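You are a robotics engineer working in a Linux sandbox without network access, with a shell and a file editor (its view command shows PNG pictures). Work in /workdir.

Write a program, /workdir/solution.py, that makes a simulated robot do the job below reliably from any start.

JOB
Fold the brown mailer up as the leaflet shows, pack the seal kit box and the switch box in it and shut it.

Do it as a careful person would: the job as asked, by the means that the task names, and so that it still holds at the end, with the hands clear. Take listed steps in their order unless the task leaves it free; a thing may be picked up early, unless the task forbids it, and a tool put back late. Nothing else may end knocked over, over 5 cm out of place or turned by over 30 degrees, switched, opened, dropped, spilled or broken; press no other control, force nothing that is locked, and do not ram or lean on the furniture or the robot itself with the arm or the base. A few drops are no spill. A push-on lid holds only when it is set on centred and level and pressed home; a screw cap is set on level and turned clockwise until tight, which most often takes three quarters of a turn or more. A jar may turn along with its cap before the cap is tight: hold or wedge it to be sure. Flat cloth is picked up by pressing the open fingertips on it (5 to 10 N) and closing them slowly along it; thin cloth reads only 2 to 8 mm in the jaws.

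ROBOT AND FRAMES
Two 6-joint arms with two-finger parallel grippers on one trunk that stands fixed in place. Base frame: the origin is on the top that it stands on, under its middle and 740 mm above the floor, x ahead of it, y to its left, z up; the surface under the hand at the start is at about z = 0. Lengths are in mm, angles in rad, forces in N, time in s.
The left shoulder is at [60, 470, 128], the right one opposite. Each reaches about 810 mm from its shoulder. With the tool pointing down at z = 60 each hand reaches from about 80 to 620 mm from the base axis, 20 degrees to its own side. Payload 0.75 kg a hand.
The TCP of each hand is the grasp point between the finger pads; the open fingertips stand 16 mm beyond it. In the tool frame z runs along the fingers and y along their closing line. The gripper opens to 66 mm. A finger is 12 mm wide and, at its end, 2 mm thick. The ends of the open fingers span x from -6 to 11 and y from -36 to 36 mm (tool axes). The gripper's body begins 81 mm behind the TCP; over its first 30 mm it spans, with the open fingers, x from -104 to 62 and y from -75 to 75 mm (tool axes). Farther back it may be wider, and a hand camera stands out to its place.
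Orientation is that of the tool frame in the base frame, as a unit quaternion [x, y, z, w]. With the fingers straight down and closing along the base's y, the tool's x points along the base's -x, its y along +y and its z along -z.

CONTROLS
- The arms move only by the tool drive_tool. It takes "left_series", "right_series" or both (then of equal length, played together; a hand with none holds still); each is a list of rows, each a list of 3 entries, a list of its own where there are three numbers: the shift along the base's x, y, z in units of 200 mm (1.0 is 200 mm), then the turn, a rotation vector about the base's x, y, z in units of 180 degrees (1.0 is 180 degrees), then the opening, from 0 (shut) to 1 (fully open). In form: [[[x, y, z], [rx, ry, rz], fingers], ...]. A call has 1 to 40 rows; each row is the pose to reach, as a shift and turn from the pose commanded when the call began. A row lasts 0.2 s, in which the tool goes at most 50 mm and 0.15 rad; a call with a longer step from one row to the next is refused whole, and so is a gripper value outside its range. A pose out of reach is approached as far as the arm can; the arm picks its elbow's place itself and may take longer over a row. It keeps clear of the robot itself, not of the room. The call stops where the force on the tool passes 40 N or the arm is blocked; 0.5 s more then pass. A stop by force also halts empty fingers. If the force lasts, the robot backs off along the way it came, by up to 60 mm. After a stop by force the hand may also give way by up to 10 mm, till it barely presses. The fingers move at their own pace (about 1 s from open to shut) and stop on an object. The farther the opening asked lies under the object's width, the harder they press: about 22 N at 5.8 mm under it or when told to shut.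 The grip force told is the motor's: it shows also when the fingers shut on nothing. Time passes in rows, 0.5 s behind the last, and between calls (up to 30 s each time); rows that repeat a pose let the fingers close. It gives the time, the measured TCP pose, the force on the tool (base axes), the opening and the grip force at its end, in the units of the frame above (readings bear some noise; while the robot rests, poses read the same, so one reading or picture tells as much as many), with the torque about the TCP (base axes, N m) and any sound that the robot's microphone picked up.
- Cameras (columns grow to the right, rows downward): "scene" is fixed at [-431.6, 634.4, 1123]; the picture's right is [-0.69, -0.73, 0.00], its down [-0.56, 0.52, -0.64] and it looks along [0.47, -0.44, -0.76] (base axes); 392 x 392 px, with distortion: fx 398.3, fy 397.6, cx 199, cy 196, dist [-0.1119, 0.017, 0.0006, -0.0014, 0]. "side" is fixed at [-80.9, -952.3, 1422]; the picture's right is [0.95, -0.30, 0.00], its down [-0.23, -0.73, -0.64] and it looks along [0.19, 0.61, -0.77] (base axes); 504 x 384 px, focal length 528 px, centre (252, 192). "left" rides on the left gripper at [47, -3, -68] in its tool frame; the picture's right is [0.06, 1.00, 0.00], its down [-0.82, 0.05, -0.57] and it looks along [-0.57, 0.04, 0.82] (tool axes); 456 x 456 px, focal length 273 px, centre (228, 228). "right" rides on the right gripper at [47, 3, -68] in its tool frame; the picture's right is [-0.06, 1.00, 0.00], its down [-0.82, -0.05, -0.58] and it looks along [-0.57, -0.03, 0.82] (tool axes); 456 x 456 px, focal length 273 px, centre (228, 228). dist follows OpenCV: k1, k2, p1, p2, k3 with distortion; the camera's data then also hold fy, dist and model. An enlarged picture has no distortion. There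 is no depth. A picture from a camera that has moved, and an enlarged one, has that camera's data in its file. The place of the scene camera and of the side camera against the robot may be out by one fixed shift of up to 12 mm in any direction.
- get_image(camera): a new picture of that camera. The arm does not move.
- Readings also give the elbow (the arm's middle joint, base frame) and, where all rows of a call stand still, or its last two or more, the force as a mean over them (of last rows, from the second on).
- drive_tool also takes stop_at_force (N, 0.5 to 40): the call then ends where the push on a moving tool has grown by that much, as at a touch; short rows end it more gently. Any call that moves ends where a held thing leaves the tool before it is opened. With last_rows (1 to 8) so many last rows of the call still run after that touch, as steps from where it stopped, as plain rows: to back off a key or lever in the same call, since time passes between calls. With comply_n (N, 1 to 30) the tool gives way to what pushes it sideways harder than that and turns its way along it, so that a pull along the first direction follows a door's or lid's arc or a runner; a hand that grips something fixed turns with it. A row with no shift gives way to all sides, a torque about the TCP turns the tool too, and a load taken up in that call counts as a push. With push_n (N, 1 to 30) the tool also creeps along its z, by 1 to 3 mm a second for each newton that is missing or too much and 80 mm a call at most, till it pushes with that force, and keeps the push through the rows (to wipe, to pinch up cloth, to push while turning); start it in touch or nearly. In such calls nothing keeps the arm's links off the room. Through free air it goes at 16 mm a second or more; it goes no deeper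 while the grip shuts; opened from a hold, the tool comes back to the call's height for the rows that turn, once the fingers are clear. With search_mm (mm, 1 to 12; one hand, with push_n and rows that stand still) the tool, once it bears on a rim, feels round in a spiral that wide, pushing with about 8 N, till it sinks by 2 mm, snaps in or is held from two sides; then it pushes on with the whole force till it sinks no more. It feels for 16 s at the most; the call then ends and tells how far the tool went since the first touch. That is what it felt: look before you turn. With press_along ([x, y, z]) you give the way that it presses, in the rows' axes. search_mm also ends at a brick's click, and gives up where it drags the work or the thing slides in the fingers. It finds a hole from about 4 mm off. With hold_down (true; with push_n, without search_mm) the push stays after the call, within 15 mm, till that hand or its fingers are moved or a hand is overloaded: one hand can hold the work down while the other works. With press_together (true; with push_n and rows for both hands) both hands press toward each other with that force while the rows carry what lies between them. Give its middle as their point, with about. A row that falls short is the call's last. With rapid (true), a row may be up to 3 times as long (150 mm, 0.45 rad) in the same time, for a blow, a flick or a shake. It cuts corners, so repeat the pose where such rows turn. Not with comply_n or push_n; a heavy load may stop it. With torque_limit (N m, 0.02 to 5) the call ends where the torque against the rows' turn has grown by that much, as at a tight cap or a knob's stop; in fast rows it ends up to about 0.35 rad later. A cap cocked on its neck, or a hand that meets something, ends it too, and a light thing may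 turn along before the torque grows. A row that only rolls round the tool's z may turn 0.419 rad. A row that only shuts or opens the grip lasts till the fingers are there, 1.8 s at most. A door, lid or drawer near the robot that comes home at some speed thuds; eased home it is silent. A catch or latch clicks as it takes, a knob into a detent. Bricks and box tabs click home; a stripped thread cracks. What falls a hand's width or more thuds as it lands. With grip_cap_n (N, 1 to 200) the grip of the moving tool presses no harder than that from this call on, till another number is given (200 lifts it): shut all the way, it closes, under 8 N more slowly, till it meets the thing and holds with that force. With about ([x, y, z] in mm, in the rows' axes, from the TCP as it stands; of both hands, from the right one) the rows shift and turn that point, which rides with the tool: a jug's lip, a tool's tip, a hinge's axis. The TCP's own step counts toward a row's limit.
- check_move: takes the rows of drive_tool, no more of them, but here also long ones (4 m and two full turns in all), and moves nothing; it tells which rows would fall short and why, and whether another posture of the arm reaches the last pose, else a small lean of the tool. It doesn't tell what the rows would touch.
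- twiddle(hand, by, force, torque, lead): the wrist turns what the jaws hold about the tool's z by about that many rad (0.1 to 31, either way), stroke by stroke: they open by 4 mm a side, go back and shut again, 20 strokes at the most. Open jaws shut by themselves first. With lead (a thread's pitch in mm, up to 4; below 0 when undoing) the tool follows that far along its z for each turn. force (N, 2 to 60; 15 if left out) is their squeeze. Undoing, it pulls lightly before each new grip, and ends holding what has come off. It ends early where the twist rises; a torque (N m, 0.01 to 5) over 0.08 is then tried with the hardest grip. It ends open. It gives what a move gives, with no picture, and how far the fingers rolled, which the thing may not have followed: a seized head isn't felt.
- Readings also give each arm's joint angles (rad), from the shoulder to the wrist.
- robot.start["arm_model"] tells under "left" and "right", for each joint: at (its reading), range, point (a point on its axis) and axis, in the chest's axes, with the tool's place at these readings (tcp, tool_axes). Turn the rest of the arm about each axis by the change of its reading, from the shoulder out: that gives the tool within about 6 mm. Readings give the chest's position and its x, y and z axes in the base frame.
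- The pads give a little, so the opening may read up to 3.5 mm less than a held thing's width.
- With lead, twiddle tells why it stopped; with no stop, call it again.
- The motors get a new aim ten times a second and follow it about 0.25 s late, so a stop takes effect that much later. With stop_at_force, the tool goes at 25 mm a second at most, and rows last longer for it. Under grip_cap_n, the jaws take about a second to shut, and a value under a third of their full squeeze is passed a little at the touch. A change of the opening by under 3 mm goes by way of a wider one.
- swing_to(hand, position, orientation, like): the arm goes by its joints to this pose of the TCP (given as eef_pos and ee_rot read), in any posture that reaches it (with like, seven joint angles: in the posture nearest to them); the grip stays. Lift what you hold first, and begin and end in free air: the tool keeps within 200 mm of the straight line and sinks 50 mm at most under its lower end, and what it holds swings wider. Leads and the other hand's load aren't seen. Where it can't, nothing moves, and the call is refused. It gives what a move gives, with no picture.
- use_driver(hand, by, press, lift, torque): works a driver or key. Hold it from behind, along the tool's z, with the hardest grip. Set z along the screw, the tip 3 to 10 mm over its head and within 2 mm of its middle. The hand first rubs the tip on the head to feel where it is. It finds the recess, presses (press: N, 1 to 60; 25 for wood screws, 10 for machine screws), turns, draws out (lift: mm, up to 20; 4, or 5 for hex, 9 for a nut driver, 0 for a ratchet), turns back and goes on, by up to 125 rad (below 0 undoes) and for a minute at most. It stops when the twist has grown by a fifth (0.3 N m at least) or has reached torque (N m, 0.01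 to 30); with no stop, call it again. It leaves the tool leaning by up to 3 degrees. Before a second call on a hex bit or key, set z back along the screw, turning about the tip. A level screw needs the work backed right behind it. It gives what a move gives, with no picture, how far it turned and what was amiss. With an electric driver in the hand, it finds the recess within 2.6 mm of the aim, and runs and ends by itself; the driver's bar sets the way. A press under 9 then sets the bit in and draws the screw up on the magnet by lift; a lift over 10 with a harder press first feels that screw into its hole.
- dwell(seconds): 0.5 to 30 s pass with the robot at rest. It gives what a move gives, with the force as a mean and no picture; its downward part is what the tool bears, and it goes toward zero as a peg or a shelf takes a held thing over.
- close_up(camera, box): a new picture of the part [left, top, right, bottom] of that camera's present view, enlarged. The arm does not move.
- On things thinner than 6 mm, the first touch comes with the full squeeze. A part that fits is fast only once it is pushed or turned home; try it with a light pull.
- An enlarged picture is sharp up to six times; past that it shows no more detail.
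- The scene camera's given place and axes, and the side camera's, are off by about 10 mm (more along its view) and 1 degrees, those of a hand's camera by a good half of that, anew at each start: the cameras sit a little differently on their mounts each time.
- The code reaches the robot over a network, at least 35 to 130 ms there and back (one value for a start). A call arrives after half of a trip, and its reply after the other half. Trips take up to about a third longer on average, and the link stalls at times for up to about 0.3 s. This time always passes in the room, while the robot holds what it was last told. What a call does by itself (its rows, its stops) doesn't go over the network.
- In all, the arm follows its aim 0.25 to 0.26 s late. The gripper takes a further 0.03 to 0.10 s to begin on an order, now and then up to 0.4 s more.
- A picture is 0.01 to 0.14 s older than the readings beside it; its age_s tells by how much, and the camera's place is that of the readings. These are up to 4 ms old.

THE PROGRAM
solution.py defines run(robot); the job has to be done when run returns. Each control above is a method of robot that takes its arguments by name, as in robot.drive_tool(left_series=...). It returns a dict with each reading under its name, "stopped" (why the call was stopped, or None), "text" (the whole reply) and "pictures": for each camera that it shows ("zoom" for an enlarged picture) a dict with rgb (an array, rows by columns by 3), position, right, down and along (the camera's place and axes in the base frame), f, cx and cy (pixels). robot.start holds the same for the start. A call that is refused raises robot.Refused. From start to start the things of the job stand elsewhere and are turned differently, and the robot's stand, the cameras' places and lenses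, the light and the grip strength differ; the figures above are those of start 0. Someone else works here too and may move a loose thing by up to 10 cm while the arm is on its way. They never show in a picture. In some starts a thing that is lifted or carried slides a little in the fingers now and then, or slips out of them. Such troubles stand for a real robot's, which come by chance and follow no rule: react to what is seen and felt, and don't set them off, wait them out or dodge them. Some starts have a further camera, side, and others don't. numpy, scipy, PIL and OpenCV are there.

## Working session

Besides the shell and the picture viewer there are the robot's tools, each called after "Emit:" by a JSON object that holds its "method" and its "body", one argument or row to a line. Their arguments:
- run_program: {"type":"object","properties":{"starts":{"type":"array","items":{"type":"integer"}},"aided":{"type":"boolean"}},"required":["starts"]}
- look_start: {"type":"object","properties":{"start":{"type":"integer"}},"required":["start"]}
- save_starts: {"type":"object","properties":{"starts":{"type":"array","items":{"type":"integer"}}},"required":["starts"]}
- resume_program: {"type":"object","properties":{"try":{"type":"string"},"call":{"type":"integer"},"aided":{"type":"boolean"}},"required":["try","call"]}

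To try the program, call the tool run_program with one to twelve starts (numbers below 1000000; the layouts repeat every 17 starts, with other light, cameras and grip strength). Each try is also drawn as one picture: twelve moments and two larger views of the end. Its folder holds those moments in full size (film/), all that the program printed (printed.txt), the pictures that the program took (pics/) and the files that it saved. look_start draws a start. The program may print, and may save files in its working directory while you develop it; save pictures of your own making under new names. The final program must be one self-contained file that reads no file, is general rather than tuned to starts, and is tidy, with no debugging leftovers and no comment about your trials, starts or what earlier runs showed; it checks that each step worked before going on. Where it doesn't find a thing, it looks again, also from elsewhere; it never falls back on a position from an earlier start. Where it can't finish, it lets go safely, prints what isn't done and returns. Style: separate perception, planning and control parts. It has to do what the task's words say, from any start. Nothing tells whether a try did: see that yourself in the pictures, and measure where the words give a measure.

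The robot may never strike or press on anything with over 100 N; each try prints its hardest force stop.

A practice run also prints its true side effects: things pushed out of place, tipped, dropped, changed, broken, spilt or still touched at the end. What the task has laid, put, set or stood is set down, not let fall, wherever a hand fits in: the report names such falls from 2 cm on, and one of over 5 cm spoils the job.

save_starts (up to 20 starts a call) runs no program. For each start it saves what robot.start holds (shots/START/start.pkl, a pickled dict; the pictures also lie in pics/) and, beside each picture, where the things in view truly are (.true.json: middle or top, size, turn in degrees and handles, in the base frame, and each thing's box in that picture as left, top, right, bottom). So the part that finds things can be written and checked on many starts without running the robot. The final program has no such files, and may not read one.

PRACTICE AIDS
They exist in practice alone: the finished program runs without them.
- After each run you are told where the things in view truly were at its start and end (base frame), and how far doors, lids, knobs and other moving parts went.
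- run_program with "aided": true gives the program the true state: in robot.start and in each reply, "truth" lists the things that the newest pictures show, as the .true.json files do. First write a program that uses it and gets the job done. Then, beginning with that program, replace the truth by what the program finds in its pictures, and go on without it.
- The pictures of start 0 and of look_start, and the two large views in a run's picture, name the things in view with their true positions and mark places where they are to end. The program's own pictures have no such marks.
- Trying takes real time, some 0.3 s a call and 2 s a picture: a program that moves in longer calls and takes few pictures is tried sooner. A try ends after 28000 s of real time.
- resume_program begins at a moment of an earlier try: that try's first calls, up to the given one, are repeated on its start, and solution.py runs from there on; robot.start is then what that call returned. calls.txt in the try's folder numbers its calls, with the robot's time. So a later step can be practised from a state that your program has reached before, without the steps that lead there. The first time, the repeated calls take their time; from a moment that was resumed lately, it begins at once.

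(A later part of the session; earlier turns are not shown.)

```bash
cd /workdir && sed -n 330,410p src/80_job.py; cat src/70_paths.py
```

```text
        self.expect({end: 85, ear: 0}, WORK_PLACE)
        if np.linalg.norm(bending[0].P - lifting[-1].P) > 15:
            rig.follow(side, [shifted(lifting[-1], 15 * UP), shifted(bending[0], 15 * UP)], step=12, turn=4)
        rig.follow(side, bending)
        rig.wait(25)
        rig.follow(side, standing)
        self.let_go(side)

    def fold_ear(self, side, end):
        ear = f'{side} {end} ear'
        creases, start = (end, ear), (self.mailer[end], self.mailer[ear])
        keys = [start] + ([(78, 35), (80, 130)] if end == 'back' else [(88, 70), (88, 143)])

        def path(hand, grasp):
            ways = fold_ways(self.mailer, grasp, creases, keys, 10)
            return [backed(ways[0], 70)] + ways

        slants = (28, 40, 44, 48, 52) if end == 'back' else (60, 68, 75)
        grasps = [ear_grasp(side, end, height, out, slant, facing) for (height, out), slant, facing
                  in product(((44, 38), (34, 43), (50, 30)), slants, (1, -1))]
        plan = self.choose(product([side], grasps), path, (ear, f'{side} wing'))
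        grasp = plan.option[1]
        ways = fold_ways(self.mailer, grasp, creases, keys)
        self.hold_down(OTHER[side], 0, -200 * SIGN[side])
        self.take_hold(plan, ways[0], 30)
        self.expect({ear: 78})
        self.rig.follow(side, ways)
        self.rig.wait(18)
        self.rig.follow(side, fold_ways(self.mailer, grasp, creases, [keys[-1], (min(start[0], 89), 82)]))
        self.let_go(side)
        self.lift_off(OTHER[side])

    def hold_down(self, hand, u, v, newtons=18):
        """Closed fingertips press the mailer onto the table."""
        def path(hand, turn):
            R = aim(UP, (cos(turn), sin(turn), 0))
            return [way(self.mailer.at(u, v, w), R, 0, self.mailer) for w in (130, 15, 6, 2)]

        plan = self.choose([(hand, 90 * SIGN[hand] + self.mailer.yaw if abs(v) > 100 else -90 * SIGN[hand])], path)
        ways = path(*plan.option)
        self.rig.grip(hand, 0)
        self.approach(plan, ways[0])
        self.rig.follow(hand, ways)
        self.rig.press(hand, newtons)
        self.rig.follow(hand, ways[-1:])

    def lift_off(self, hand, height=130.0, back=0.0):
        self.rig.press(hand, 0)
        self.rig.follow(hand, [shifted(backed(self.rig.here(hand), back), height * UP)], step=30)

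    def hold_front(self, hand):
        """Pinch the front wall from above, on the hand's own side; gives the waypoint."""
        s = SIGN[hand]

        def path(hand, slant, facing):
            w = pinch_way(self.mailer, Grasp('front', (-WALL_U - 46, 35 * s), 180 - s * slant, facing))
            return [backed(w, 70), w]

        plan = self.choose(product([hand], (15, 25, 35), (1, -1)), path, ['front'])
        w = path(*plan.option)[1]
        self.take_hold(plan, w, 24)
        return w

    def lift_flap(self, side):
        """One hand tips the mailer back, so that the other gets under a flat side flap and bends it up."""
        rig, holder, outward = self.rig, OTHER[side], self.mailer.axes[:, 1] * SIGN[side]
        ways, edge = [roll_way(self.mailer, side, -1, 0, -34, *key) for key in tween(FLAP_UP, 5)], flap_edge(self.mailer, side, -34)
        plan = self.choose([(side,)], lambda hand: ways, [f'{side} inner'])
        under = way((*edge[:2], 4.5), ways[0].R, 0)
        rig.grip(side, 0)
        rig.travel(side, shifted(under, 30 * outward + 50 * UP), plan.flipped, self.mailer)
        rig.follow(side, [shifted(under, 22 * outward + 8 * UP), shifted(under, 14 * outward)])
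        hold = self.hold_front(holder)
        rig.follow(holder, [turned_about(hold, self.mailer.at(WALL_U, 0, 0), self.mailer.axes[:, 1], 10)], step=5)
        rig.follow(side, [shifted(under, -5 * outward), shifted(under, 14 * UP - 6 * outward)], step=6)
        rig.follow(holder, [hold], step=5)
        rig.press(holder, 12)
        rig.follow(holder, [hold])
        self.expect({f'{side} outer': 26})
        rig.follow(side, ways[2:], step=10)
        rig.wait(5)

# =============================================================== hand paths for the folds

Grasp = namedtuple('Grasp', 'panel point slant facing')


def pinch_way(mailer, grasp, gap=0.0):
    """The fingers pinch a panel at a point; the hand lies in the panel's plane, toward `slant`."""
    R, _ = mailer.frame(grasp.panel)
    body = np.array([cos(grasp.slant), sin(grasp.slant), 0.0])
    return way(mailer.point(grasp.panel, *grasp.point), R @ aim(body, grasp.facing * np.cross(UP, body)), gap, mailer)


def fold_ways(mailer, grasp, creases, keys, step=6.0):
    """The pinched panel is led through the key angles of the creases."""
    return [pinch_way(mailer.bent(dict(zip(creases, key))), grasp) for key in tween(keys, step)]


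def ear_grasp(side, end, height, out, slant, facing=1):
    s, e = SIGN[side], END[end]
    return Grasp(f'{side} {end} ear', (e * (WALL_U + height), s * (EAR_V + out)),
                 np.degrees(np.arctan2(s * cos(slant), e * sin(slant))), facing * s * e)


WORK_PLACE = (288.0, 0.0, 0.0)
# Angles of an end wall and of the ear that it is led by.
LIFTING, BENDING = [(0, 48), (20, 40), (55, 18)], [(68, 11), (90, 0), (148, -16)]
RAISING_TOUCHES = ['left wing', 'right wing'] + [f'{side} {end} ear' for side in SIGN for end in END]


def raising_ways(mailer, end, hand, slant, facing, step=6.0):
    """Ways that lift an end wall where it lies, that bend it over at the work place, and that stand it up.

    The place allows for the slide and turn that the bending gives the base.
    """
    grasp, creases = ear_grasp(hand, end, 34, 38, slant, facing), (end, f'{hand} {end} ear')
    placed = mailer.placed(WORK_PLACE[0] + 8 * END[end], WORK_PLACE[1], 4 * SIGN[hand] * END[end])
    return (fold_ways(mailer, grasp, creases, LIFTING, step), fold_ways(placed, grasp, creases, BENDING, step),
            fold_ways(placed, grasp, creases, BENDING[:0:-1], step))


def plan_raising(planner, mailer, end, hands=SIGN, slants=(32, 40, 50)):
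    def path(*option):
        lifting, bending, _ = raising_ways(mailer, end, *option, 20)
        return [backed(lifting[0], 70)] + lifting + bending

    return planner.choose(product(hands, slants, (1, -1)), path, RAISING_TOUCHES)


def least_room(table, states):
    return min(table.room(face_points(state) + 10 * UP) for state in states)


def turning_pivot(table, blank):
    """The point of a blank that lies the wrong way round, about which it turns with the most room."""
    def merit(pivot):
        off_middle = np.linalg.norm(blank.at(*pivot, 0) - (230, 0, 0))
        return min(least_room(table, blank.swivelling(pivot, -blank.yaw)[2:]), 15) - off_middle / 5

    return max(product((-20, 10, 40, 90), (0, -40, 40)), key=merit)


def starting_place(planner, blank):
    """The nearest place that the flat blank can be slid to, where a hand has room to raise its back wall."""
    def is_free(place):
        swept = blank.sliding_to(place)
        return (least_room(planner.table, swept[1:]) > min(15.0, least_room(planner.table, [blank]) - 2)
                and planner.table.carries(np.array([state.at(90, 0, 0) for state in swept])))

    here = (blank.x, blank.y, blank.yaw)
    places = [(x, y, blank.yaw) for x in range(60, 201, 20) for y in range(-175, 176, 25)]
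    places.sort(key=lambda place: np.hypot(place[0] - blank.x, place[1] - blank.y))
    best = (-np.inf, here)
    for place in filter(lambda place: place == here or is_free(place), [here] + places):
        margin = plan_raising(planner, blank.placed(*place), 'back').margin
        if margin > (-7.5 if place == here else -2):
            return place
        best = max(best, (margin + 4 * (place == here), place))
    return best[1]


def is_at(mailer, place, shift, turn):
    return np.hypot(mailer.x - place[0], mailer.y - place[1]) < shift and abs(wrapped(mailer.yaw - place[2])) < turn


def sliding_way(place, heading, lean, gap, mailer):
    """Both open fingertips stand on something flat; the hand leans toward its heading."""
    return way(place, yawed(heading) @ rot_y(np.radians(lean)) @ aim(UP, (1, 0, 0)), gap, mailer)


SPAN = 63.0


def span_way(mailer, ear, facing, tilt, outward, height, gap=SPAN):
    """One fingertip stands by a flat ear's crease, the other at its free edge; tilting lifts the edge."""
    s, e = PANELS[ear].outward[1], END[PANELS[ear].parent]
    R = mailer.axes @ aim((0, -s * sin(tilt), cos(tilt)), (facing, 0, 0))
    place = mailer.at(90 * e, s * (EAR_EDGE_V + outward - SPAN), height)
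    return way(place, R, gap, mailer, fingertip(SPAN, s * facing))


def side_wall_state(mailer, side, outer, roll):
    return mailer.bent({f'{side} outer': outer, f'{side} top': roll / 2, f'{side} inner': roll / 2})


def flap_edge(mailer, side, u):
    return mailer.point(f'{side} inner', u, SIGN[side] * (INNER_V + 66), 0)


def turned_about(w, pivot, axis, angle):
    turn = rotation(np.radians(angle) * axis)
    return w._replace(P=pivot + turn @ (w.P - pivot), R=turn @ w.R)


# Outer wall's angle, roll of the inner wall, the fingertip's distance from the inner wall's crease,
# the hand's elevation and its opening.
FLAP_UP = [(5, 2, 60, 42, 0), (14, 6, 58, 39, 0), (30, 14, 56, 34, 0), (56, 30, 56, 30, 0)]
ROLL_UP = [(22, 10, 56, 38, 0), (32, 14, 56, 34, 0), (46, 22, 56, 30, 0), (62, 36, 56, 31, 0)]
ROLL_OVER = [ROLL_UP[-1], (74, 55, 56, 37, 30), (80, 72, 52, 45, 66), (86, 90, 43, 53, 66)]
# Roll of the inner wall, the hand's elevation, and the outer fingertip's depth under the wall's top.
ROLL_DOWN = [(90, 53, 38), (108, 59, 41), (125, 67, 43), (145, 78, 45), (162, 88, 45)]
# Outer wall's angle, the hand's elevation, and the outer fingertip's depth under the wall's top.
PROPPING = [(38, 28, 12), (62, 33, 14), (88, 45, 24)]
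WALL_TOP = 69.5


def side_axes(side, facing, lean, elevation):
    """The hand points in at a side wall. As it comes upright it leans, to keep the wrist off its limit."""
    R = aim((0, SIGN[side] * cos(elevation), sin(elevation)), (facing, 0, 0))
    return R @ rot_y(np.radians(lean * np.clip((elevation - 60) / 24, 0, 1)))


def roll_way(mailer, side, facing, lean, u, outer, roll, reach, elevation, gap):
    """The upper finger leads the inner wall by its back; the lower one comes to lie on the outer wall."""
    s = SIGN[side]
    state = side_wall_state(mailer, side, outer, roll)
    R = side_axes(side, facing, lean, elevation)
    place = state.point(f'{side} inner', u, s * (INNER_V + reach), 0)
    return way(place, mailer.axes @ R, gap, state, fingertip(gap, s * facing))


def propping_way(mailer, side, facing, lean, u, outer, elevation, depth):
    """The lower fingertip lies on the outer wall of a side that has sprung back half rolled."""
    s, state = SIGN[side], side_wall_state(mailer, side, outer, 92)
    R = mailer.axes @ side_axes(side, facing, lean, elevation)
    return way(state.point(f'{side} outer', u, s * (TOP_V - depth), 0), R, FULL_GAP, state, fingertip(FULL_GAP, -s * facing))


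def clamp_way(mailer, side, facing, lean, u, elevation, depth, gap, inward=0.0):
    """The outer fingertip lies on the upright outer wall, at a depth under its top."""
    s, R = SIGN[side], side_axes(side, facing, lean, elevation)
    place = mailer.at(u, s * (OUTER_V + CARD / 2 - inward), WALL_TOP - depth)
    return way(place, mailer.axes @ R, gap, mailer, fingertip(gap, -s * facing))


def roll_down_way(mailer, side, facing, lean, u, roll, elevation, depth):
    """The two fingers close the inner wall against the outer one, which is kept firmly on its stop."""
    gap = (CARD / 2 + depth * sin(roll) - (INNER_V - TOP_V + CARD / 2) * cos(roll)) / sin(roll - elevation)
    state = side_wall_state(mailer, side, 90, roll)
    return clamp_way(state, side, facing, lean, u, elevation, depth, min(gap, FULL_GAP), 2.5)


def braced(mailer, side):
    """The mailer with its end walls held upright by the ears of one side."""
    return mailer.bent({'back': 91, 'front': 91, **{f'{side} {end} ear': 87 for end in END}})


def brace_way(mailer, side, slope, gap, lift=0.0):
    """The flanks of the open fingers lie on the top corners of both ears of one side, clear of the wing.

    The back wall is the harder one to draw up, so its corner gets more of the finger.
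    """
    s, swing, flare = SIGN[side], 8, 17
    corners = [mailer.point(f'{side} {end} ear', 126.5 * e, 128 * s) for end, e in END.items()]
    flank = np.array([0, -s * sin(slope), cos(slope)])
    along = np.array([-sin(swing), s * cos(slope) * cos(swing), sin(slope) * cos(swing)])
    R = mailer.axes @ aim(along * cos(flare) + flank * sin(flare), -flank)
    return way(np.mean(corners, 0) + mailer.axes @ (2.5, 0, lift), R, gap, mailer, TIP + (14.2, 0, -27))


def wing_grasp(side, height, out, slant, facing):
    s = SIGN[side]
    return Grasp(f'{side} wing', (LID_U + height, s * (WING_V + out)), s * (90 - slant), facing)


def tuck_grasp(side, slant, facing):
    return Grasp('tuck', (TUCK_U + 36, 58 * SIGN[side]), SIGN[side] * slant, facing)


# The lid's and the tuck's angle, how far the hand leans toward the front, and its room from the lid.
TUCKING = [(0, 52, -8, 30), (38, 66, -8, 8), (48, 84, 4, 2), (52, 104, 14, 0), (54, 116, 20, -1), (68, 112, 26, -1)]
SHUTTING = [(68, 26), (80, 18), (90, 12)]


def lid_state(mailer, lid, tuck):
    """The mailer with its lid at an angle from upright."""
    return mailer.bent({'lid': lid + 90 - mailer['back'], 'tuck': tuck})


def lid_axes(mailer, side, facing, lean, tilt):
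    R = aim((-sin(tilt), 0, cos(tilt)), (0, facing, 0)) @ rot_y(np.radians(-lean * facing * SIGN[side]))
    return mailer.axes @ R


def tucking_way(mailer, side, facing, lean, lid, tuck, tilt, room):
    """The front fingertip lies on the tuck; the other closes in to meet the lid."""
    state, R = lid_state(mailer, lid, tuck), lid_axes(mailer, side, facing, lean, tilt)
    place = state.point('tuck', TUCK_U + 36, 28 * SIGN[side], 0)
    normal = state.frame('lid')[0][:, 2]
    gap = (state.point('lid', TUCK_U, 0, 0) - place) @ normal / min(facing * R[:, 1] @ normal, -0.01)
    gap = min(gap + room, FULL_GAP)
    return way(place, R, gap, state, fingertip(gap, -facing))


def shutting_way(mailer, side, facing, lean, lid, tilt, gap=FULL_GAP):
    """The rear fingertip lies on the lid, near the tuck."""
    state, R = lid_state(mailer, lid, 178 - lid), lid_axes(mailer, side, facing, lean, tilt)
    return way(state.point('lid', TUCK_U - 28, 28 * SIGN[side], 0), R, gap, state, fingertip(gap, facing))


def is_packed(box, mailer):
    """Whether a box lies in the mailer, clear of where the wings and the tuck go."""
    u, v, _ = mailer.local(box_corners(box)).T
    return u.min() > -53 and u.max() < 64 and np.abs(v).max() < 82


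def is_inside(box, mailer):
    """Whether a box lies between the mailer's standing walls, in whatever way."""
    u, v, _ = mailer.local((box.x, box.y, 0))
    return mailer['front'] > 64 and abs(u) < WALL_U and abs(v) < EAR_V


def carrying_courses(box, stops_of):
    """The hand's turn against a box, and the places that the box passes over; the first tells which way it turns."""
    for turn in (0, 180):
        stops = stops_of(turn)
        for spin in wrapped(stops[0].yaw - box.yaw) + np.array([0, 360, -360]):
            if abs(spin) < 225:
                yield turn, [box._replace(x=(box.x + stops[0].x) / 2, y=(box.y + stops[0].y) / 2, yaw=box.yaw + spin / 2), *stops]


def box_way(box, turn, height, gap, mailer=None):
    """The fingers stand on either side of a box, across its width, their tips at a height over its floor."""
    R = aim(UP, (cos(box.yaw + turn), sin(box.yaw + turn), 0))
    return way((box.x, box.y, box.floor + height), R, gap, mailer, TIP + (14, 0, 0))


def shoulder_offset(box):
    """From the nearer shoulder to a box, seen from above."""
    return (box.x, box.y) - shoulder('left' if box.y > 0 else 'right')[:2]


def folding_zone(course):
    """Outlines of what the blank sweeps over on its course and on to the work place, and of the hands' room beside it."""
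    states = course + [course[0].placed(*WORK_PLACE).bent({'back': 60})]
    swept = np.vstack([face_points(state) for state in states] + [cuboid((300, 700), (-140, 140), (0,))])
    beside = [cuboid((215, 295), (240 * s, 375 * s), (0,)) for s in SIGN.values()]
    return [cv2.convexHull(points[points[:, 2] < 60, :2].astype(np.float32)) for points in [swept] + beside]


def clearance(box, zone):
    return min(-cv2.pointPolygonTest(outline, (x, y), True) for outline in zone for x, y, _ in box_corners(box))


def is_free_for(table, box, room):
    return table.carries(box_corners(box)) and table.room(surface_points(box_corners(box), 20)) > room


def parking_place(table, box, zone):
    """The nearest free place outside the zone, in easy reach of the hand on the box's side."""
    s = 1 if box.y > 0 else -1
    spots = [Box(box.name, x, s * y, 0.0, 0.0)
             for x in range(-40, 540, 20) for y in range(260, 800, 20)]
    spots = [spot for spot in spots if 250 < np.linalg.norm(shoulder_offset(spot)) < 480 and clearance(spot, zone) > 70]
    spots.sort(key=lambda spot: np.hypot(spot.x - box.x, spot.y - box.y))
    for spot in spots:
        if is_free_for(table, spot, 45):
            return spot
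    raise Mishap(f'there is no place for the {box.name}')


def reachable_place(table, box):
    """Where a box that is too far or too near to be picked up can be slid to."""
    offset = shoulder_offset(box)
    radius = np.linalg.norm(offset)
    least = min(20.0, table.room(surface_points(box_corners(box), 20)) - 3)
    for share, turn in product((1, 0.6), (0, 20, -20, 40, -40, 60, -60)):
        length = share * (min(490 - radius, -50) if radius > 380 else max(270 - radius, 50)) / cos(turn)
        dx, dy = yawed(turn)[:2, :2] @ offset * length / radius
        swept = [box._replace(x=box.x + k * dx, y=box.y + k * dy) for k in (0.25, 0.5, 0.75, 1)]
        if all(is_free_for(table, step, least) for step in swept):
            return swept[-1]
    raise Mishap(f'the {box.name} cannot be slid within reach')
```

Emit:
{"method": "run_program", "body": {
  "starts": [111,112,113,114,115,117,118,119,122,124,126,127]
}}

```text
start 111: the program ran to its end; ended at 1213 s after 728 calls; force stops 0; side effects: none; picture: runs/062_start111/film.png
truly, at the start (base frame, mm): brown mailer middle [132.0, 111.0, 2.0], turned -94.0 degrees; seal kit box middle [592.0, -302.0, 10.0], turned -86.0 degrees; brown mailer inside top [136.0, 111.0, 3.0], turned -94.0 degrees; switch box middle [360.0, -72.0, 11.0], turned 12.0 degrees; mailer leaflet middle [561.0, 190.0, 133.0], turned -89.0 degrees; brown mailer left lid wing middle [329.0, 210.0, 2.0], turned to 0.0 degrees (shut 90.0, open 0.0); brown mailer tuck flap middle [411.0, 92.0, 2.0], turned to -0.0 degrees (shut 90.0, open 0.0); brown mailer lid middle [321.0, 98.0, 2.0], turned to -0.0 degrees (shut 90.0, open 0.0); brown mailer left back ear middle [234.0, 227.0, 2.0], turned to 0.0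 degrees (shut 90.0, open 0.0); brown mailer back wall middle [227.0, 104.0, 2.0], turned to -0.0 degrees (shut 90.0, open 0.0); brown mailer right lid wing middle [314.0, -14.0, 2.0], turned to 0.0 degrees (shut 90.0, open 0.0); brown mailer right back ear middle [218.0, -18.0, 2.0], turned to 0.0 degrees (shut 90.0, open 0.0); brown mailer left outer wall middle [141.0, 243.0, 2.0], turned to 0.0 degrees (shut 90.0, open 0.0); brown mailer right inner wall middle [118.0, -95.0, 2.0], turned to 0.0 degrees (shut 90.0, open 0.0); brown mailer left wall top middle [143.0, 280.0, 2.0], turned to 0.0 degrees (shut 90.0, open 0.0); brown mailer right wall top middle [120.0, -58.0, 2.0], turned to 0.0 degrees (shut 90.0, open 0.0)
truly, at the end (base frame, mm): brown mailer middle [273.0, 6.0, 2.0], turned -90.0 degrees; seal kit box middle [277.0, -28.0, 13.0], turned 0.0 degrees; brown mailer inside top [277.0, 6.0, 3.0], turned -90.0 degrees; switch box middle [276.0, 35.0, 14.0], turned -180.0 degrees; brown mailer right wall top middle [273.0, -89.0, 70.0], turned to 82.1 degrees (shut 90.0, open 0.0); brown mailer left wall top middle [272.0, 101.0, 70.0], turned to 85.4 degrees (shut 90.0, open 0.0); brown mailer right lid wing middle [274.0, -80.0, 42.0], turned to 92.1 degrees (shut 90.0, open 0.0); brown mailer right outer wall middle [273.0, -92.0, 36.0], turned to 89.6 degrees (shut 90.0, open 0.0); brown mailer right front ear middle [239.0, -89.0, 35.0], turned to 89.5 degrees (shut 90.0, open 0.0); brown mailer left lid wing middle [273.0, 92.0, 42.0], turned to 91.4 degrees (shut 90.0, open 0.0); brown mailer right inner wall middle [273.0, -85.0, 37.0], turned to 97.2 degrees (shut 90.0, open 0.0); brown mailer left outer wall middle [272.0, 105.0, 36.0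], turned to 89.6 degrees (shut 90.0, open 0.0); brown mailer left front ear middle [238.0, 101.0, 35.0], turned to 89.5 degrees (shut 90.0, open 0.0); brown mailer left inner wall middle [272.0, 97.0, 37.0], turned to 94.0 degrees (shut 90.0, open 0.0); brown mailer right back ear middle [306.0, -89.0, 34.0], turned to 89.6 degrees (shut 90.0, open 0.0); brown mailer left back ear middle [305.0, 101.0, 34.0], turned to 89.6 degrees (shut 90.0, open 0.0)
truly, parts that move: brown mailer left lid wing turns from 90 (shut) to 0 (open) degrees: 0 at the start, 0 to 152.9 on the way, 91.4 at the end; brown mailer tuck flap turns from 90 (shut) to 0 (open) degrees: -0 at the start, -34.1 to 113 on the way, 88.5 at the end; brown mailer lid turns from 90 (shut) to 0 (open) degrees: -0 at the start, -1.8 to 91.1 on the way, 91.1 at the end; brown mailer left back ear turns from 90 (shut) to 0 (open) degrees: 0 at the start, -15 to 130.8 on the way, 89.6 at the end; brown mailer back wall turns from 90 (shut) to 0 (open) degrees: -0 at the start, -0 to 143 on the way, 91.1 at the end; brown mailer right lid wing turns from 90 (shut) to 0 (open) degrees: 0 at the start, 0 to 154.2 on the way, 92.1 at the end; brown mailer right back ear turns from 90 (shut) to 0 (open) degrees: 0 at the start, -3.2 to 130.4 on the way, 89.6 at the end; brown mailer left outer wall turns from 90 (shut) to 0 (open) degrees: 0 at the start, -1.8 to 90.3 on the way, 89.6 at the end

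start 112: the program ran to its end; ended at 1354 s after 773 calls; force stops 0; side effects: none; picture: runs/062_start112/film.png
truly, at the start (base frame, mm): brown mailer middle [98.0, 174.0, 2.0], turned -61.0 degrees; seal kit box middle [350.0, -30.0, 10.0], turned 21.0 degrees; brown mailer inside top [101.0, 176.0, 3.0], turned -61.0 degrees; switch box middle [352.0, -274.0, 11.0], turned -153.0 degrees; brown mailer tuck flap middle [343.0, 308.0, 2.0], turned to -0.0 degrees (shut 90.0, open 0.0); brown mailer lid middle [264.0, 265.0, 2.0], turned to -0.0 degrees (shut 90.0, open 0.0); mailer leaflet middle [554.0, 166.0, 133.0], turned -86.0 degrees; brown mailer right inner wall middle [197.0, -7.0, 2.0], turned to 0.0 degrees (shut 90.0, open 0.0); brown mailer right lid wing middle [318.0, 167.0, 2.0], turned to 0.0 degrees (shut 90.0, open 0.0); brown mailer right wall top middle [179.0, 25.0, 2.0], turned to 0.0 degrees (shut 90.0, open 0.0); brown mailer left lid wing middle [210.0, 364.0, 2.0], turned to 0.0 degrees (shut 90.0, open 0.0); brown mailer right back ear middle [239.0, 112.0, 2.0], turned to 0.0 degrees (shut 90.0, open 0.0); brown mailer back wall middle [182.0, 220.0, 2.0], turned to -0.0 degrees (shut 90.0, open 0.0); brown mailer right outer wall middle [161.0, 58.0, 2.0], turned to 0.0 degrees (shut 90.0, open 0.0); brown mailer left back ear middle [121.0, 327.0, 2.0], turned to 0.0 degrees (shut 90.0, open 0.0); brown mailer right front ear middle [74.0, 21.0, 2.0], turned to -0.0 degrees (shut 90.0, open 0.0)
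truly, at the end (base frame, mm): brown mailer middle [275.0, 3.0, 2.0], turned -87.0 degrees; seal kit box middle [286.0, -30.0, 13.0], turned 4.0 degrees; brown mailer inside top [279.0, 3.0, 3.0], turned -87.0 degrees; switch box middle [280.0, 31.0, 14.0], turned 3.0 degrees; brown mailer right wall top middle [280.0, -92.0, 70.0], turned to 82.1 degrees (shut 90.0, open 0.0); brown mailer left wall top middle [270.0, 98.0, 70.0], turned to 82.5 degrees (shut 90.0, open 0.0); brown mailer right lid wing middle [281.0, -83.0, 42.0], turned to 91.3 degrees (shut 90.0, open 0.0); brown mailer right front ear middle [245.0, -94.0, 35.0], turned to 89.5 degrees (shut 90.0, open 0.0); brown mailer left lid wing middle [272.0, 90.0, 42.0], turned to 91.0 degrees (shut 90.0, open 0.0); brown mailer right outer wall middle [281.0, -95.0, 36.0], turned to 89.6 degrees (shut 90.0, open 0.0); brown mailer right inner wall middle [280.0, -88.0, 37.0], turned to 97.2 degrees (shut 90.0, open 0.0); brown mailer left outer wall middle [270.0, 102.0, 36.0], turned to 89.6 degrees (shut 90.0, open 0.0); brown mailer left front ear middle [235.0, 96.0, 35.0], turned to 89.5 degrees (shut 90.0, open 0.0); brown mailer left inner wall middle [271.0, 94.0, 37.0], turned to 96.8 degrees (shut 90.0, open 0.0); brown mailer left back ear middle [304.0, 100.0, 34.0], turned to 89.6 degrees (shut 90.0, open 0.0); brown mailer right back ear middle [314.0, -90.0, 34.0], turned to 89.6 degrees (shut 90.0, open 0.0)
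truly, parts that move: brown mailer tuck flap turns from 90 (shut) to 0 (open) degrees: -0 at the start, -30.3 to 107.9 on the way, 88.5 at the end; brown mailer lid turns from 90 (shut) to 0 (open) degrees: -0 at the start, -3.4 to 91.1 on the way, 91.1 at the end; brown mailer right inner wall turns from 90 (shut) to 0 (open) degrees: 0 at the start, 0 to 109.8 on the way, 97.2 at the end; brown mailer right lid wing turns from 90 (shut) to 0 (open) degrees: 0 at the start, 0 to 152.7 on the way, 91.3 at the end; brown mailer right wall top turns from 90 (shut) to 0 (open) degrees: 0 at the start, -0.5 to 99.2 on the way, 82.1 at the end; brown mailer left lid wing turns from 90 (shut) to 0 (open) degrees: 0 at the start, 0 to 152.3 on the way, 91 at the end; brown mailer right back ear turns from 90 (shut) to 0 (open) degrees: 0 at the start, -15.4 to 130.2 on the way, 89.6 at the end; brown mailer back wall turns from 90 (shut) to 0 (open) degrees: -0 at the start, -0 to 143.3 on the way, 91.1 at the end

start 113: the program ran to its end; ended at 1312 s after 781 calls; force stops 0; side effects: none; picture: runs/062_start113/film.png
truly, at the start (base frame, mm): brown mailer middle [149.0, 117.0, 2.0], turned -73.0 degrees; seal kit box middle [509.0, -143.0, 10.0], turned 15.0 degrees; brown mailer inside top [153.0, 118.0, 3.0], turned -73.0 degrees; switch box middle [363.0, -149.0, 11.0], turned 144.0 degrees; brown mailer lid middle [330.0, 173.0, 2.0], turned to -0.0 degrees (shut 90.0, open 0.0); brown mailer back wall middle [240.0, 146.0, 2.0], turned to -0.0 degrees (shut 90.0, open 0.0); brown mailer right lid wing middle [364.0, 66.0, 2.0], turned to 0.0 degrees (shut 90.0, open 0.0); brown mailer tuck flap middle [416.0, 200.0, 2.0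], turned to -0.0 degrees (shut 90.0, open 0.0); brown mailer left lid wing middle [297.0, 281.0, 2.0], turned to 0.0 degrees (shut 90.0, open 0.0); brown mailer right back ear middle [275.0, 28.0, 2.0], turned to 0.0 degrees (shut 90.0, open 0.0); brown mailer left back ear middle [202.0, 262.0, 2.0], turned to 0.0 degrees (shut 90.0, open 0.0); mailer leaflet middle [542.0, 269.0, 133.0], turned -80.0 degrees; brown mailer right outer wall middle [188.0, -9.0, 2.0], turned to 0.0 degrees (shut 90.0, open 0.0); brown mailer left outer wall middle [110.0, 244.0, 2.0], turned to 0.0 degrees (shut 90.0, open 0.0); brown mailer right wall top middle [200.0, -45.0, 2.0], turned to 0.0 degrees (shut 90.0, open 0.0); brown mailer left wall top middle [98.0, 279.0, 2.0], turned to 0.0 degrees (shut 90.0, open 0.0)
truly, at the end (base frame, mm): brown mailer middle [279.0, 0.0, 2.0], turned -90.0 degrees; seal kit box middle [281.0, -33.0, 13.0], turned 1.0 degrees; brown mailer inside top [283.0, 0.0, 3.0], turned -90.0 degrees; switch box middle [284.0, 29.0, 14.0], turned -180.0 degrees; brown mailer right wall top middle [279.0, -95.0, 70.0], turned to 81.3 degrees (shut 90.0, open 0.0); brown mailer left wall top middle [279.0, 95.0, 70.0], turned to 84.6 degrees (shut 90.0, open 0.0); brown mailer left lid wing middle [279.0, 87.0, 42.0], turned to 89.8 degrees (shut 90.0, open 0.0); brown mailer right lid wing middle [280.0, -87.0, 42.0], turned to 91.2 degrees (shut 90.0, open 0.0); brown mailer left front ear middle [243.0, 95.0, 35.0], turned to 89.5 degrees (shut 90.0, open 0.0); brown mailer right front ear middle [244.0, -95.0, 35.0], turned to 89.5 degrees (shut 90.0, open 0.0); brown mailer left outer wall middle [279.0, 98.0, 36.0], turned to 89.6 degrees (shut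 90.0, open 0.0); brown mailer right outer wall middle [279.0, -99.0, 36.0], turned to 89.7 degrees (shut 90.0, open 0.0); brown mailer right inner wall middle [279.0, -92.0, 37.0], turned to 98.1 degrees (shut 90.0, open 0.0); brown mailer left inner wall middle [279.0, 91.0, 37.0], turned to 94.8 degrees (shut 90.0, open 0.0); brown mailer right back ear middle [312.0, -95.0, 34.0], turned to 89.6 degrees (shut 90.0, open 0.0); brown mailer left back ear middle [312.0, 95.0, 34.0], turned to 89.6 degrees (shut 90.0, open 0.0)
truly, parts that move: brown mailer lid turns from 90 (shut) to 0 (open) degrees: -0 at the start, -3.1 to 91.1 on the way, 91.1 at the end; brown mailer back wall turns from 90 (shut) to 0 (open) degrees: -0 at the start, -0 to 142.6 on the way, 91.1 at the end; brown mailer right lid wing turns from 90 (shut) to 0 (open) degrees: 0 at the start, 0 to 152.5 on the way, 91.2 at the end; brown mailer tuck flap turns from 90 (shut) to 0 (open) degrees: -0 at the start, -27.2 to 108 on the way, 88.5 at the end; brown mailer left lid wing turns from 90 (shut) to 0 (open) degrees: 0 at the start, 0 to 150.3 on the way, 89.8 at the end; brown mailer right back ear turns from 90 (shut) to 0 (open) degrees: 0 at the start, -1.3 to 130.2 on the way, 89.6 at the end; brown mailer left back ear turns from 90 (shut) to 0 (open) degrees: 0 at the start, -14.2 to 130.8 on the way, 89.6 at the end; brown mailer right outer wall turns from 90 (shut) to 0 (open) degrees: 0 at the start, -0.6 to 90.4 on the way, 89.7 at the end

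start 114: the program ran to its end; ended at 1326 s after 813 calls; force stops 0; side effects: none; picture: runs/062_start114/film.png
truly, at the start (base frame, mm): brown mailer middle [117.0, 144.0, 2.0], turned -84.0 degrees; seal kit box middle [609.0, -262.0, 10.0], turned 22.0 degrees; brown mailer inside top [121.0, 145.0, 3.0], turned -84.0 degrees; switch box middle [283.0, -120.0, 11.0], turned -173.0 degrees; brown mailer lid middle [305.0, 164.0, 2.0], turned to -0.0 degrees (shut 90.0, open 0.0); brown mailer tuck flap middle [395.0, 173.0, 2.0], turned to -0.0 degrees (shut 90.0, open 0.0); brown mailer right lid wing middle [317.0, 52.0, 2.0], turned to 0.0 degrees (shut 90.0, open 0.0); brown mailer back wall middle [212.0, 154.0, 2.0], turned to -0.0 degrees (shut 90.0, open 0.0); mailer leaflet middle [550.0, 92.0, 133.0], turned -105.0 degrees; brown mailer left lid wing middle [295.0, 276.0, 2.0], turned to 0.0 degrees (shut 90.0, open 0.0); brown mailer right back ear middle [223.0, 32.0, 2.0], turned to 0.0 degrees (shut 90.0, open 0.0); brown mailer left back ear middle [198.0, 276.0, 2.0], turned to 0.0 degrees (shut 90.0, open 0.0); brown mailer right outer wall middle [130.0, 13.0, 2.0], turned to 0.0 degrees (shut 90.0, open 0.0); brown mailer right wall top middle [134.0, -25.0, 2.0], turned to 0.0 degrees (shut 90.0, open 0.0); brown mailer left outer wall middle [104.0, 276.0, 2.0], turned to 0.0 degrees (shut 90.0, open 0.0); brown mailer right inner wall middle [138.0, -61.0, 2.0], turned to 0.0 degrees (shut 90.0, open 0.0)
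truly, at the end (base frame, mm): brown mailer middle [276.0, 0.0, 2.0], turned -84.0 degrees; seal kit box middle [286.0, -32.0, 13.0], turned -174.0 degrees; brown mailer inside top [280.0, 1.0, 3.0], turned -84.0 degrees; switch box middle [280.0, 29.0, 14.0], turned -175.0 degrees; brown mailer right wall top middle [286.0, -94.0, 70.0], turned to 81.2 degrees (shut 90.0, open 0.0); brown mailer left wall top middle [266.0, 95.0, 70.0], turned to 84.2 degrees (shut 90.0, open 0.0); brown mailer right front ear middle [251.0, -98.0, 36.0], turned to 89.5 degrees (shut 90.0, open 0.0); brown mailer right lid wing middle [286.0, -85.0, 42.0], turned to 92.3 degrees (shut 90.0, open 0.0); brown mailer left lid wing middle [268.0, 86.0, 42.0], turned to 91.8 degrees (shut 90.0, open 0.0); brown mailer right outer wall middle [286.0, -98.0, 36.0], turned to 89.7 degrees (shut 90.0, open 0.0); brown mailer right inner wall middle [286.0, -91.0, 37.0], turned to 98.1 degrees (shut 90.0, open 0.0); brown mailer left outer wall middle [266.0, 98.0, 36.0], turned to 89.6 degrees (shut 90.0, open 0.0); brown mailer left inner wall middle [267.0, 91.0, 37.0], turned to 95.2 degrees (shut 90.0, open 0.0); brown mailer left front ear middle [231.0, 91.0, 36.0], turned to 89.5 degrees (shut 90.0, open 0.0); brown mailer left back ear middle [299.0, 98.0, 34.0], turned to 89.6 degrees (shut 90.0, open 0.0); brown mailer right back ear middle [319.0, -91.0, 34.0], turned to 89.6 degrees (shut 90.0, open 0.0)
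truly, parts that move: brown mailer lid turns from 90 (shut) to 0 (open) degrees: -0 at the start, -4.2 to 91.1 on the way, 91.1 at the end; brown mailer tuck flap turns from 90 (shut) to 0 (open) degrees: -0 at the start, -33.4 to 106.1 on the way, 88.5 at the end; brown mailer right lid wing turns from 90 (shut) to 0 (open) degrees: 0 at the start, 0 to 154.2 on the way, 92.3 at the end; brown mailer back wall turns from 90 (shut) to 0 (open) degrees: -0 at the start, -0 to 143.2 on the way, 91.1 at the end; brown mailer left lid wing turns from 90 (shut) to 0 (open) degrees: 0 at the start, 0 to 153.6 on the way, 91.8 at the end; brown mailer right back ear turns from 90 (shut) to 0 (open) degrees: 0 at the start, -15.1 to 130.6 on the way, 89.6 at the end; brown mailer left back ear turns from 90 (shut) to 0 (open) degrees: 0 at the start, -14.9 to 130.6 on the way, 89.6 at the end; brown mailer right outer wall turns from 90 (shut) to 0 (open) degrees: 0 at the start, -3.1 to 90.3 on the way, 89.7 at the end

start 115: the program ran to its end; ended at 1294 s after 753 calls; force stops 0; side effects: none; picture: runs/062_start115/film.png
truly, at the start (base frame, mm): brown mailer middle [150.0, 200.0, 2.0], turned -125.0 degrees; seal kit box middle [365.0, -125.0, 10.0], turned -134.0 degrees; brown mailer inside top [153.0, 198.0, 3.0], turned -125.0 degrees; switch box middle [147.0, -182.0, 11.0], turned 30.0 degrees; brown mailer right lid wing middle [240.0, -2.0, 2.0], turned to 0.0 degrees (shut 90.0, open 0.0); brown mailer left back ear middle [298.0, 246.0, 2.0], turned to 0.0 degrees (shut 90.0, open 0.0); brown mailer lid middle [305.0, 91.0, 2.0], turned to -0.0 degrees (shut 90.0, open 0.0); brown mailer tuck flap middle [379.0, 38.0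, 2.0], turned to -0.0 degrees (shut 90.0, open 0.0); brown mailer left lid wing middle [370.0, 182.0, 2.0], turned to 0.0 degrees (shut 90.0, open 0.0); brown mailer right back ear middle [156.0, 45.0, 2.0], turned to 0.0 degrees (shut 90.0, open 0.0); brown mailer left wall top middle [248.0, 339.0, 2.0], turned to 0.0 degrees (shut 90.0, open 0.0); brown mailer left outer wall middle [227.0, 308.0, 2.0], turned to 0.0 degrees (shut 90.0, open 0.0); brown mailer left inner wall middle [269.0, 369.0, 2.0], turned to 0.0 degrees (shut 90.0, open 0.0); brown mailer back wall middle [228.0, 145.0, 2.0], turned to -0.0 degrees (shut 90.0, open 0.0); brown mailer left front ear middle [144.0, 354.0, 2.0], turned to -0.0 degrees (shut 90.0, open 0.0); brown mailer right outer wall middle [74.0, 92.0, 2.0], turned to 0.0 degrees (shut 90.0, open 0.0)
truly, at the end (base frame, mm): brown mailer middle [279.0, -3.0, 2.0], turned -90.0 degrees; seal kit box middle [279.0, -35.0, 13.0], turned 1.0 degrees; switch box middle [283.0, 27.0, 14.0], turned -1.0 degrees; brown mailer right wall top middle [280.0, -98.0, 70.0], turned to 84.2 degrees (shut 90.0, open 0.0); brown mailer left wall top middle [279.0, 92.0, 70.0], turned to 81.6 degrees (shut 90.0, open 0.0); brown mailer right lid wing middle [280.0, -89.0, 42.0], turned to 91.5 degrees (shut 90.0, open 0.0); brown mailer right outer wall middle [280.0, -101.0, 36.0], turned to 89.6 degrees (shut 90.0, open 0.0); brown mailer right front ear middle [245.0, -98.0, 35.0], turned to 89.5 degrees (shut 90.0, open 0.0); brown mailer left lid wing middle [280.0, 84.0, 42.0], turned to 90.8 degrees (shut 90.0, open 0.0); brown mailer right inner wall middle [280.0, -94.0, 37.0], turned to 95.2 degrees (shut 90.0, open 0.0); brown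 mailer left outer wall middle [279.0, 96.0, 36.0], turned to 89.7 degrees (shut 90.0, open 0.0); brown mailer left front ear middle [245.0, 92.0, 35.0], turned to 89.6 degrees (shut 90.0, open 0.0); brown mailer left inner wall middle [279.0, 89.0, 37.0], turned to 97.7 degrees (shut 90.0, open 0.0); brown mailer right back ear middle [313.0, -98.0, 34.0], turned to 89.6 degrees (shut 90.0, open 0.0); brown mailer left back ear middle [312.0, 93.0, 34.0], turned to 89.6 degrees (shut 90.0, open 0.0); brown mailer lid middle [280.0, -3.0, 67.0], turned to 91.1 degrees (shut 90.0, open 0.0)
truly, parts that move: brown mailer right lid wing turns from 90 (shut) to 0 (open) degrees: 0 at the start, 0 to 153 on the way, 91.5 at the end; brown mailer left back ear turns from 90 (shut) to 0 (open) degrees: 0 at the start, -12.3 to 130.3 on the way, 89.6 at the end; brown mailer lid turns from 90 (shut) to 0 (open) degrees: -0 at the start, -2 to 91.1 on the way, 91.1 at the end; brown mailer tuck flap turns from 90 (shut) to 0 (open) degrees: -0 at the start, -30.5 to 109.5 on the way, 88.5 at the end; brown mailer left lid wing turns from 90 (shut) to 0 (open) degrees: 0 at the start, 0 to 152.1 on the way, 90.8 at the end; brown mailer right back ear turns from 90 (shut) to 0 (open) degrees: 0 at the start, -12.8 to 129.9 on the way, 89.6 at the end; brown mailer left wall top turns from 90 (shut) to 0 (open) degrees: 0 at the start, -0.5 to 99.2 on the way, 81.6 at the end; brown mailer left outer wall turns from 90 (shut) to 0 (open) degrees: 0 at the start, -0.7 to 90.4 on the way, 89.7 at the end

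start 117: the program ran to its end; ended at 1232 s after 751 calls; force stops 0; side effects: none; picture: runs/062_start117/film.png
truly, at the start (base frame, mm): brown mailer middle [174.0, 175.0, 2.0], turned -104.0 degrees; seal kit box middle [343.0, -131.0, 10.0], turned 17.0 degrees; brown mailer inside top [178.0, 174.0, 3.0], turned -104.0 degrees; switch box middle [274.0, -260.0, 11.0], turned 27.0 degrees; brown mailer left lid wing middle [385.0, 239.0, 2.0], turned to 0.0 degrees (shut 90.0, open 0.0); brown mailer lid middle [358.0, 130.0, 2.0], turned to -0.0 degrees (shut 90.0, open 0.0); brown mailer tuck flap middle [446.0, 109.0, 2.0], turned to -0.0 degrees (shut 90.0, open 0.0); brown mailer back wall middle [267.0, 152.0, 2.0], turned to -0.0 degrees (shut 90.0, open 0.0); brown mailer left back ear middle [294.0, 272.0, 2.0], turned to 0.0 degrees (shut 90.0, open 0.0); mailer leaflet middle [599.0, 215.0, 133.0], turned -87.0 degrees; brown mailer right lid wing middle [332.0, 21.0, 2.0], turned to 0.0 degrees (shut 90.0, open 0.0); brown mailer left outer wall middle [205.0, 304.0, 2.0], turned to 0.0 degrees (shut 90.0, open 0.0); brown mailer right back ear middle [236.0, 34.0, 2.0], turned to 0.0 degrees (shut 90.0, open 0.0); brown mailer left wall top middle [214.0, 340.0, 2.0], turned to 0.0 degrees (shut 90.0, open 0.0); brown mailer left inner wall middle [223.0, 376.0, 2.0], turned to 0.0 degrees (shut 90.0, open 0.0); brown mailer right inner wall middle [125.0, -26.0, 2.0], turned to 0.0 degrees (shut 90.0, open 0.0)
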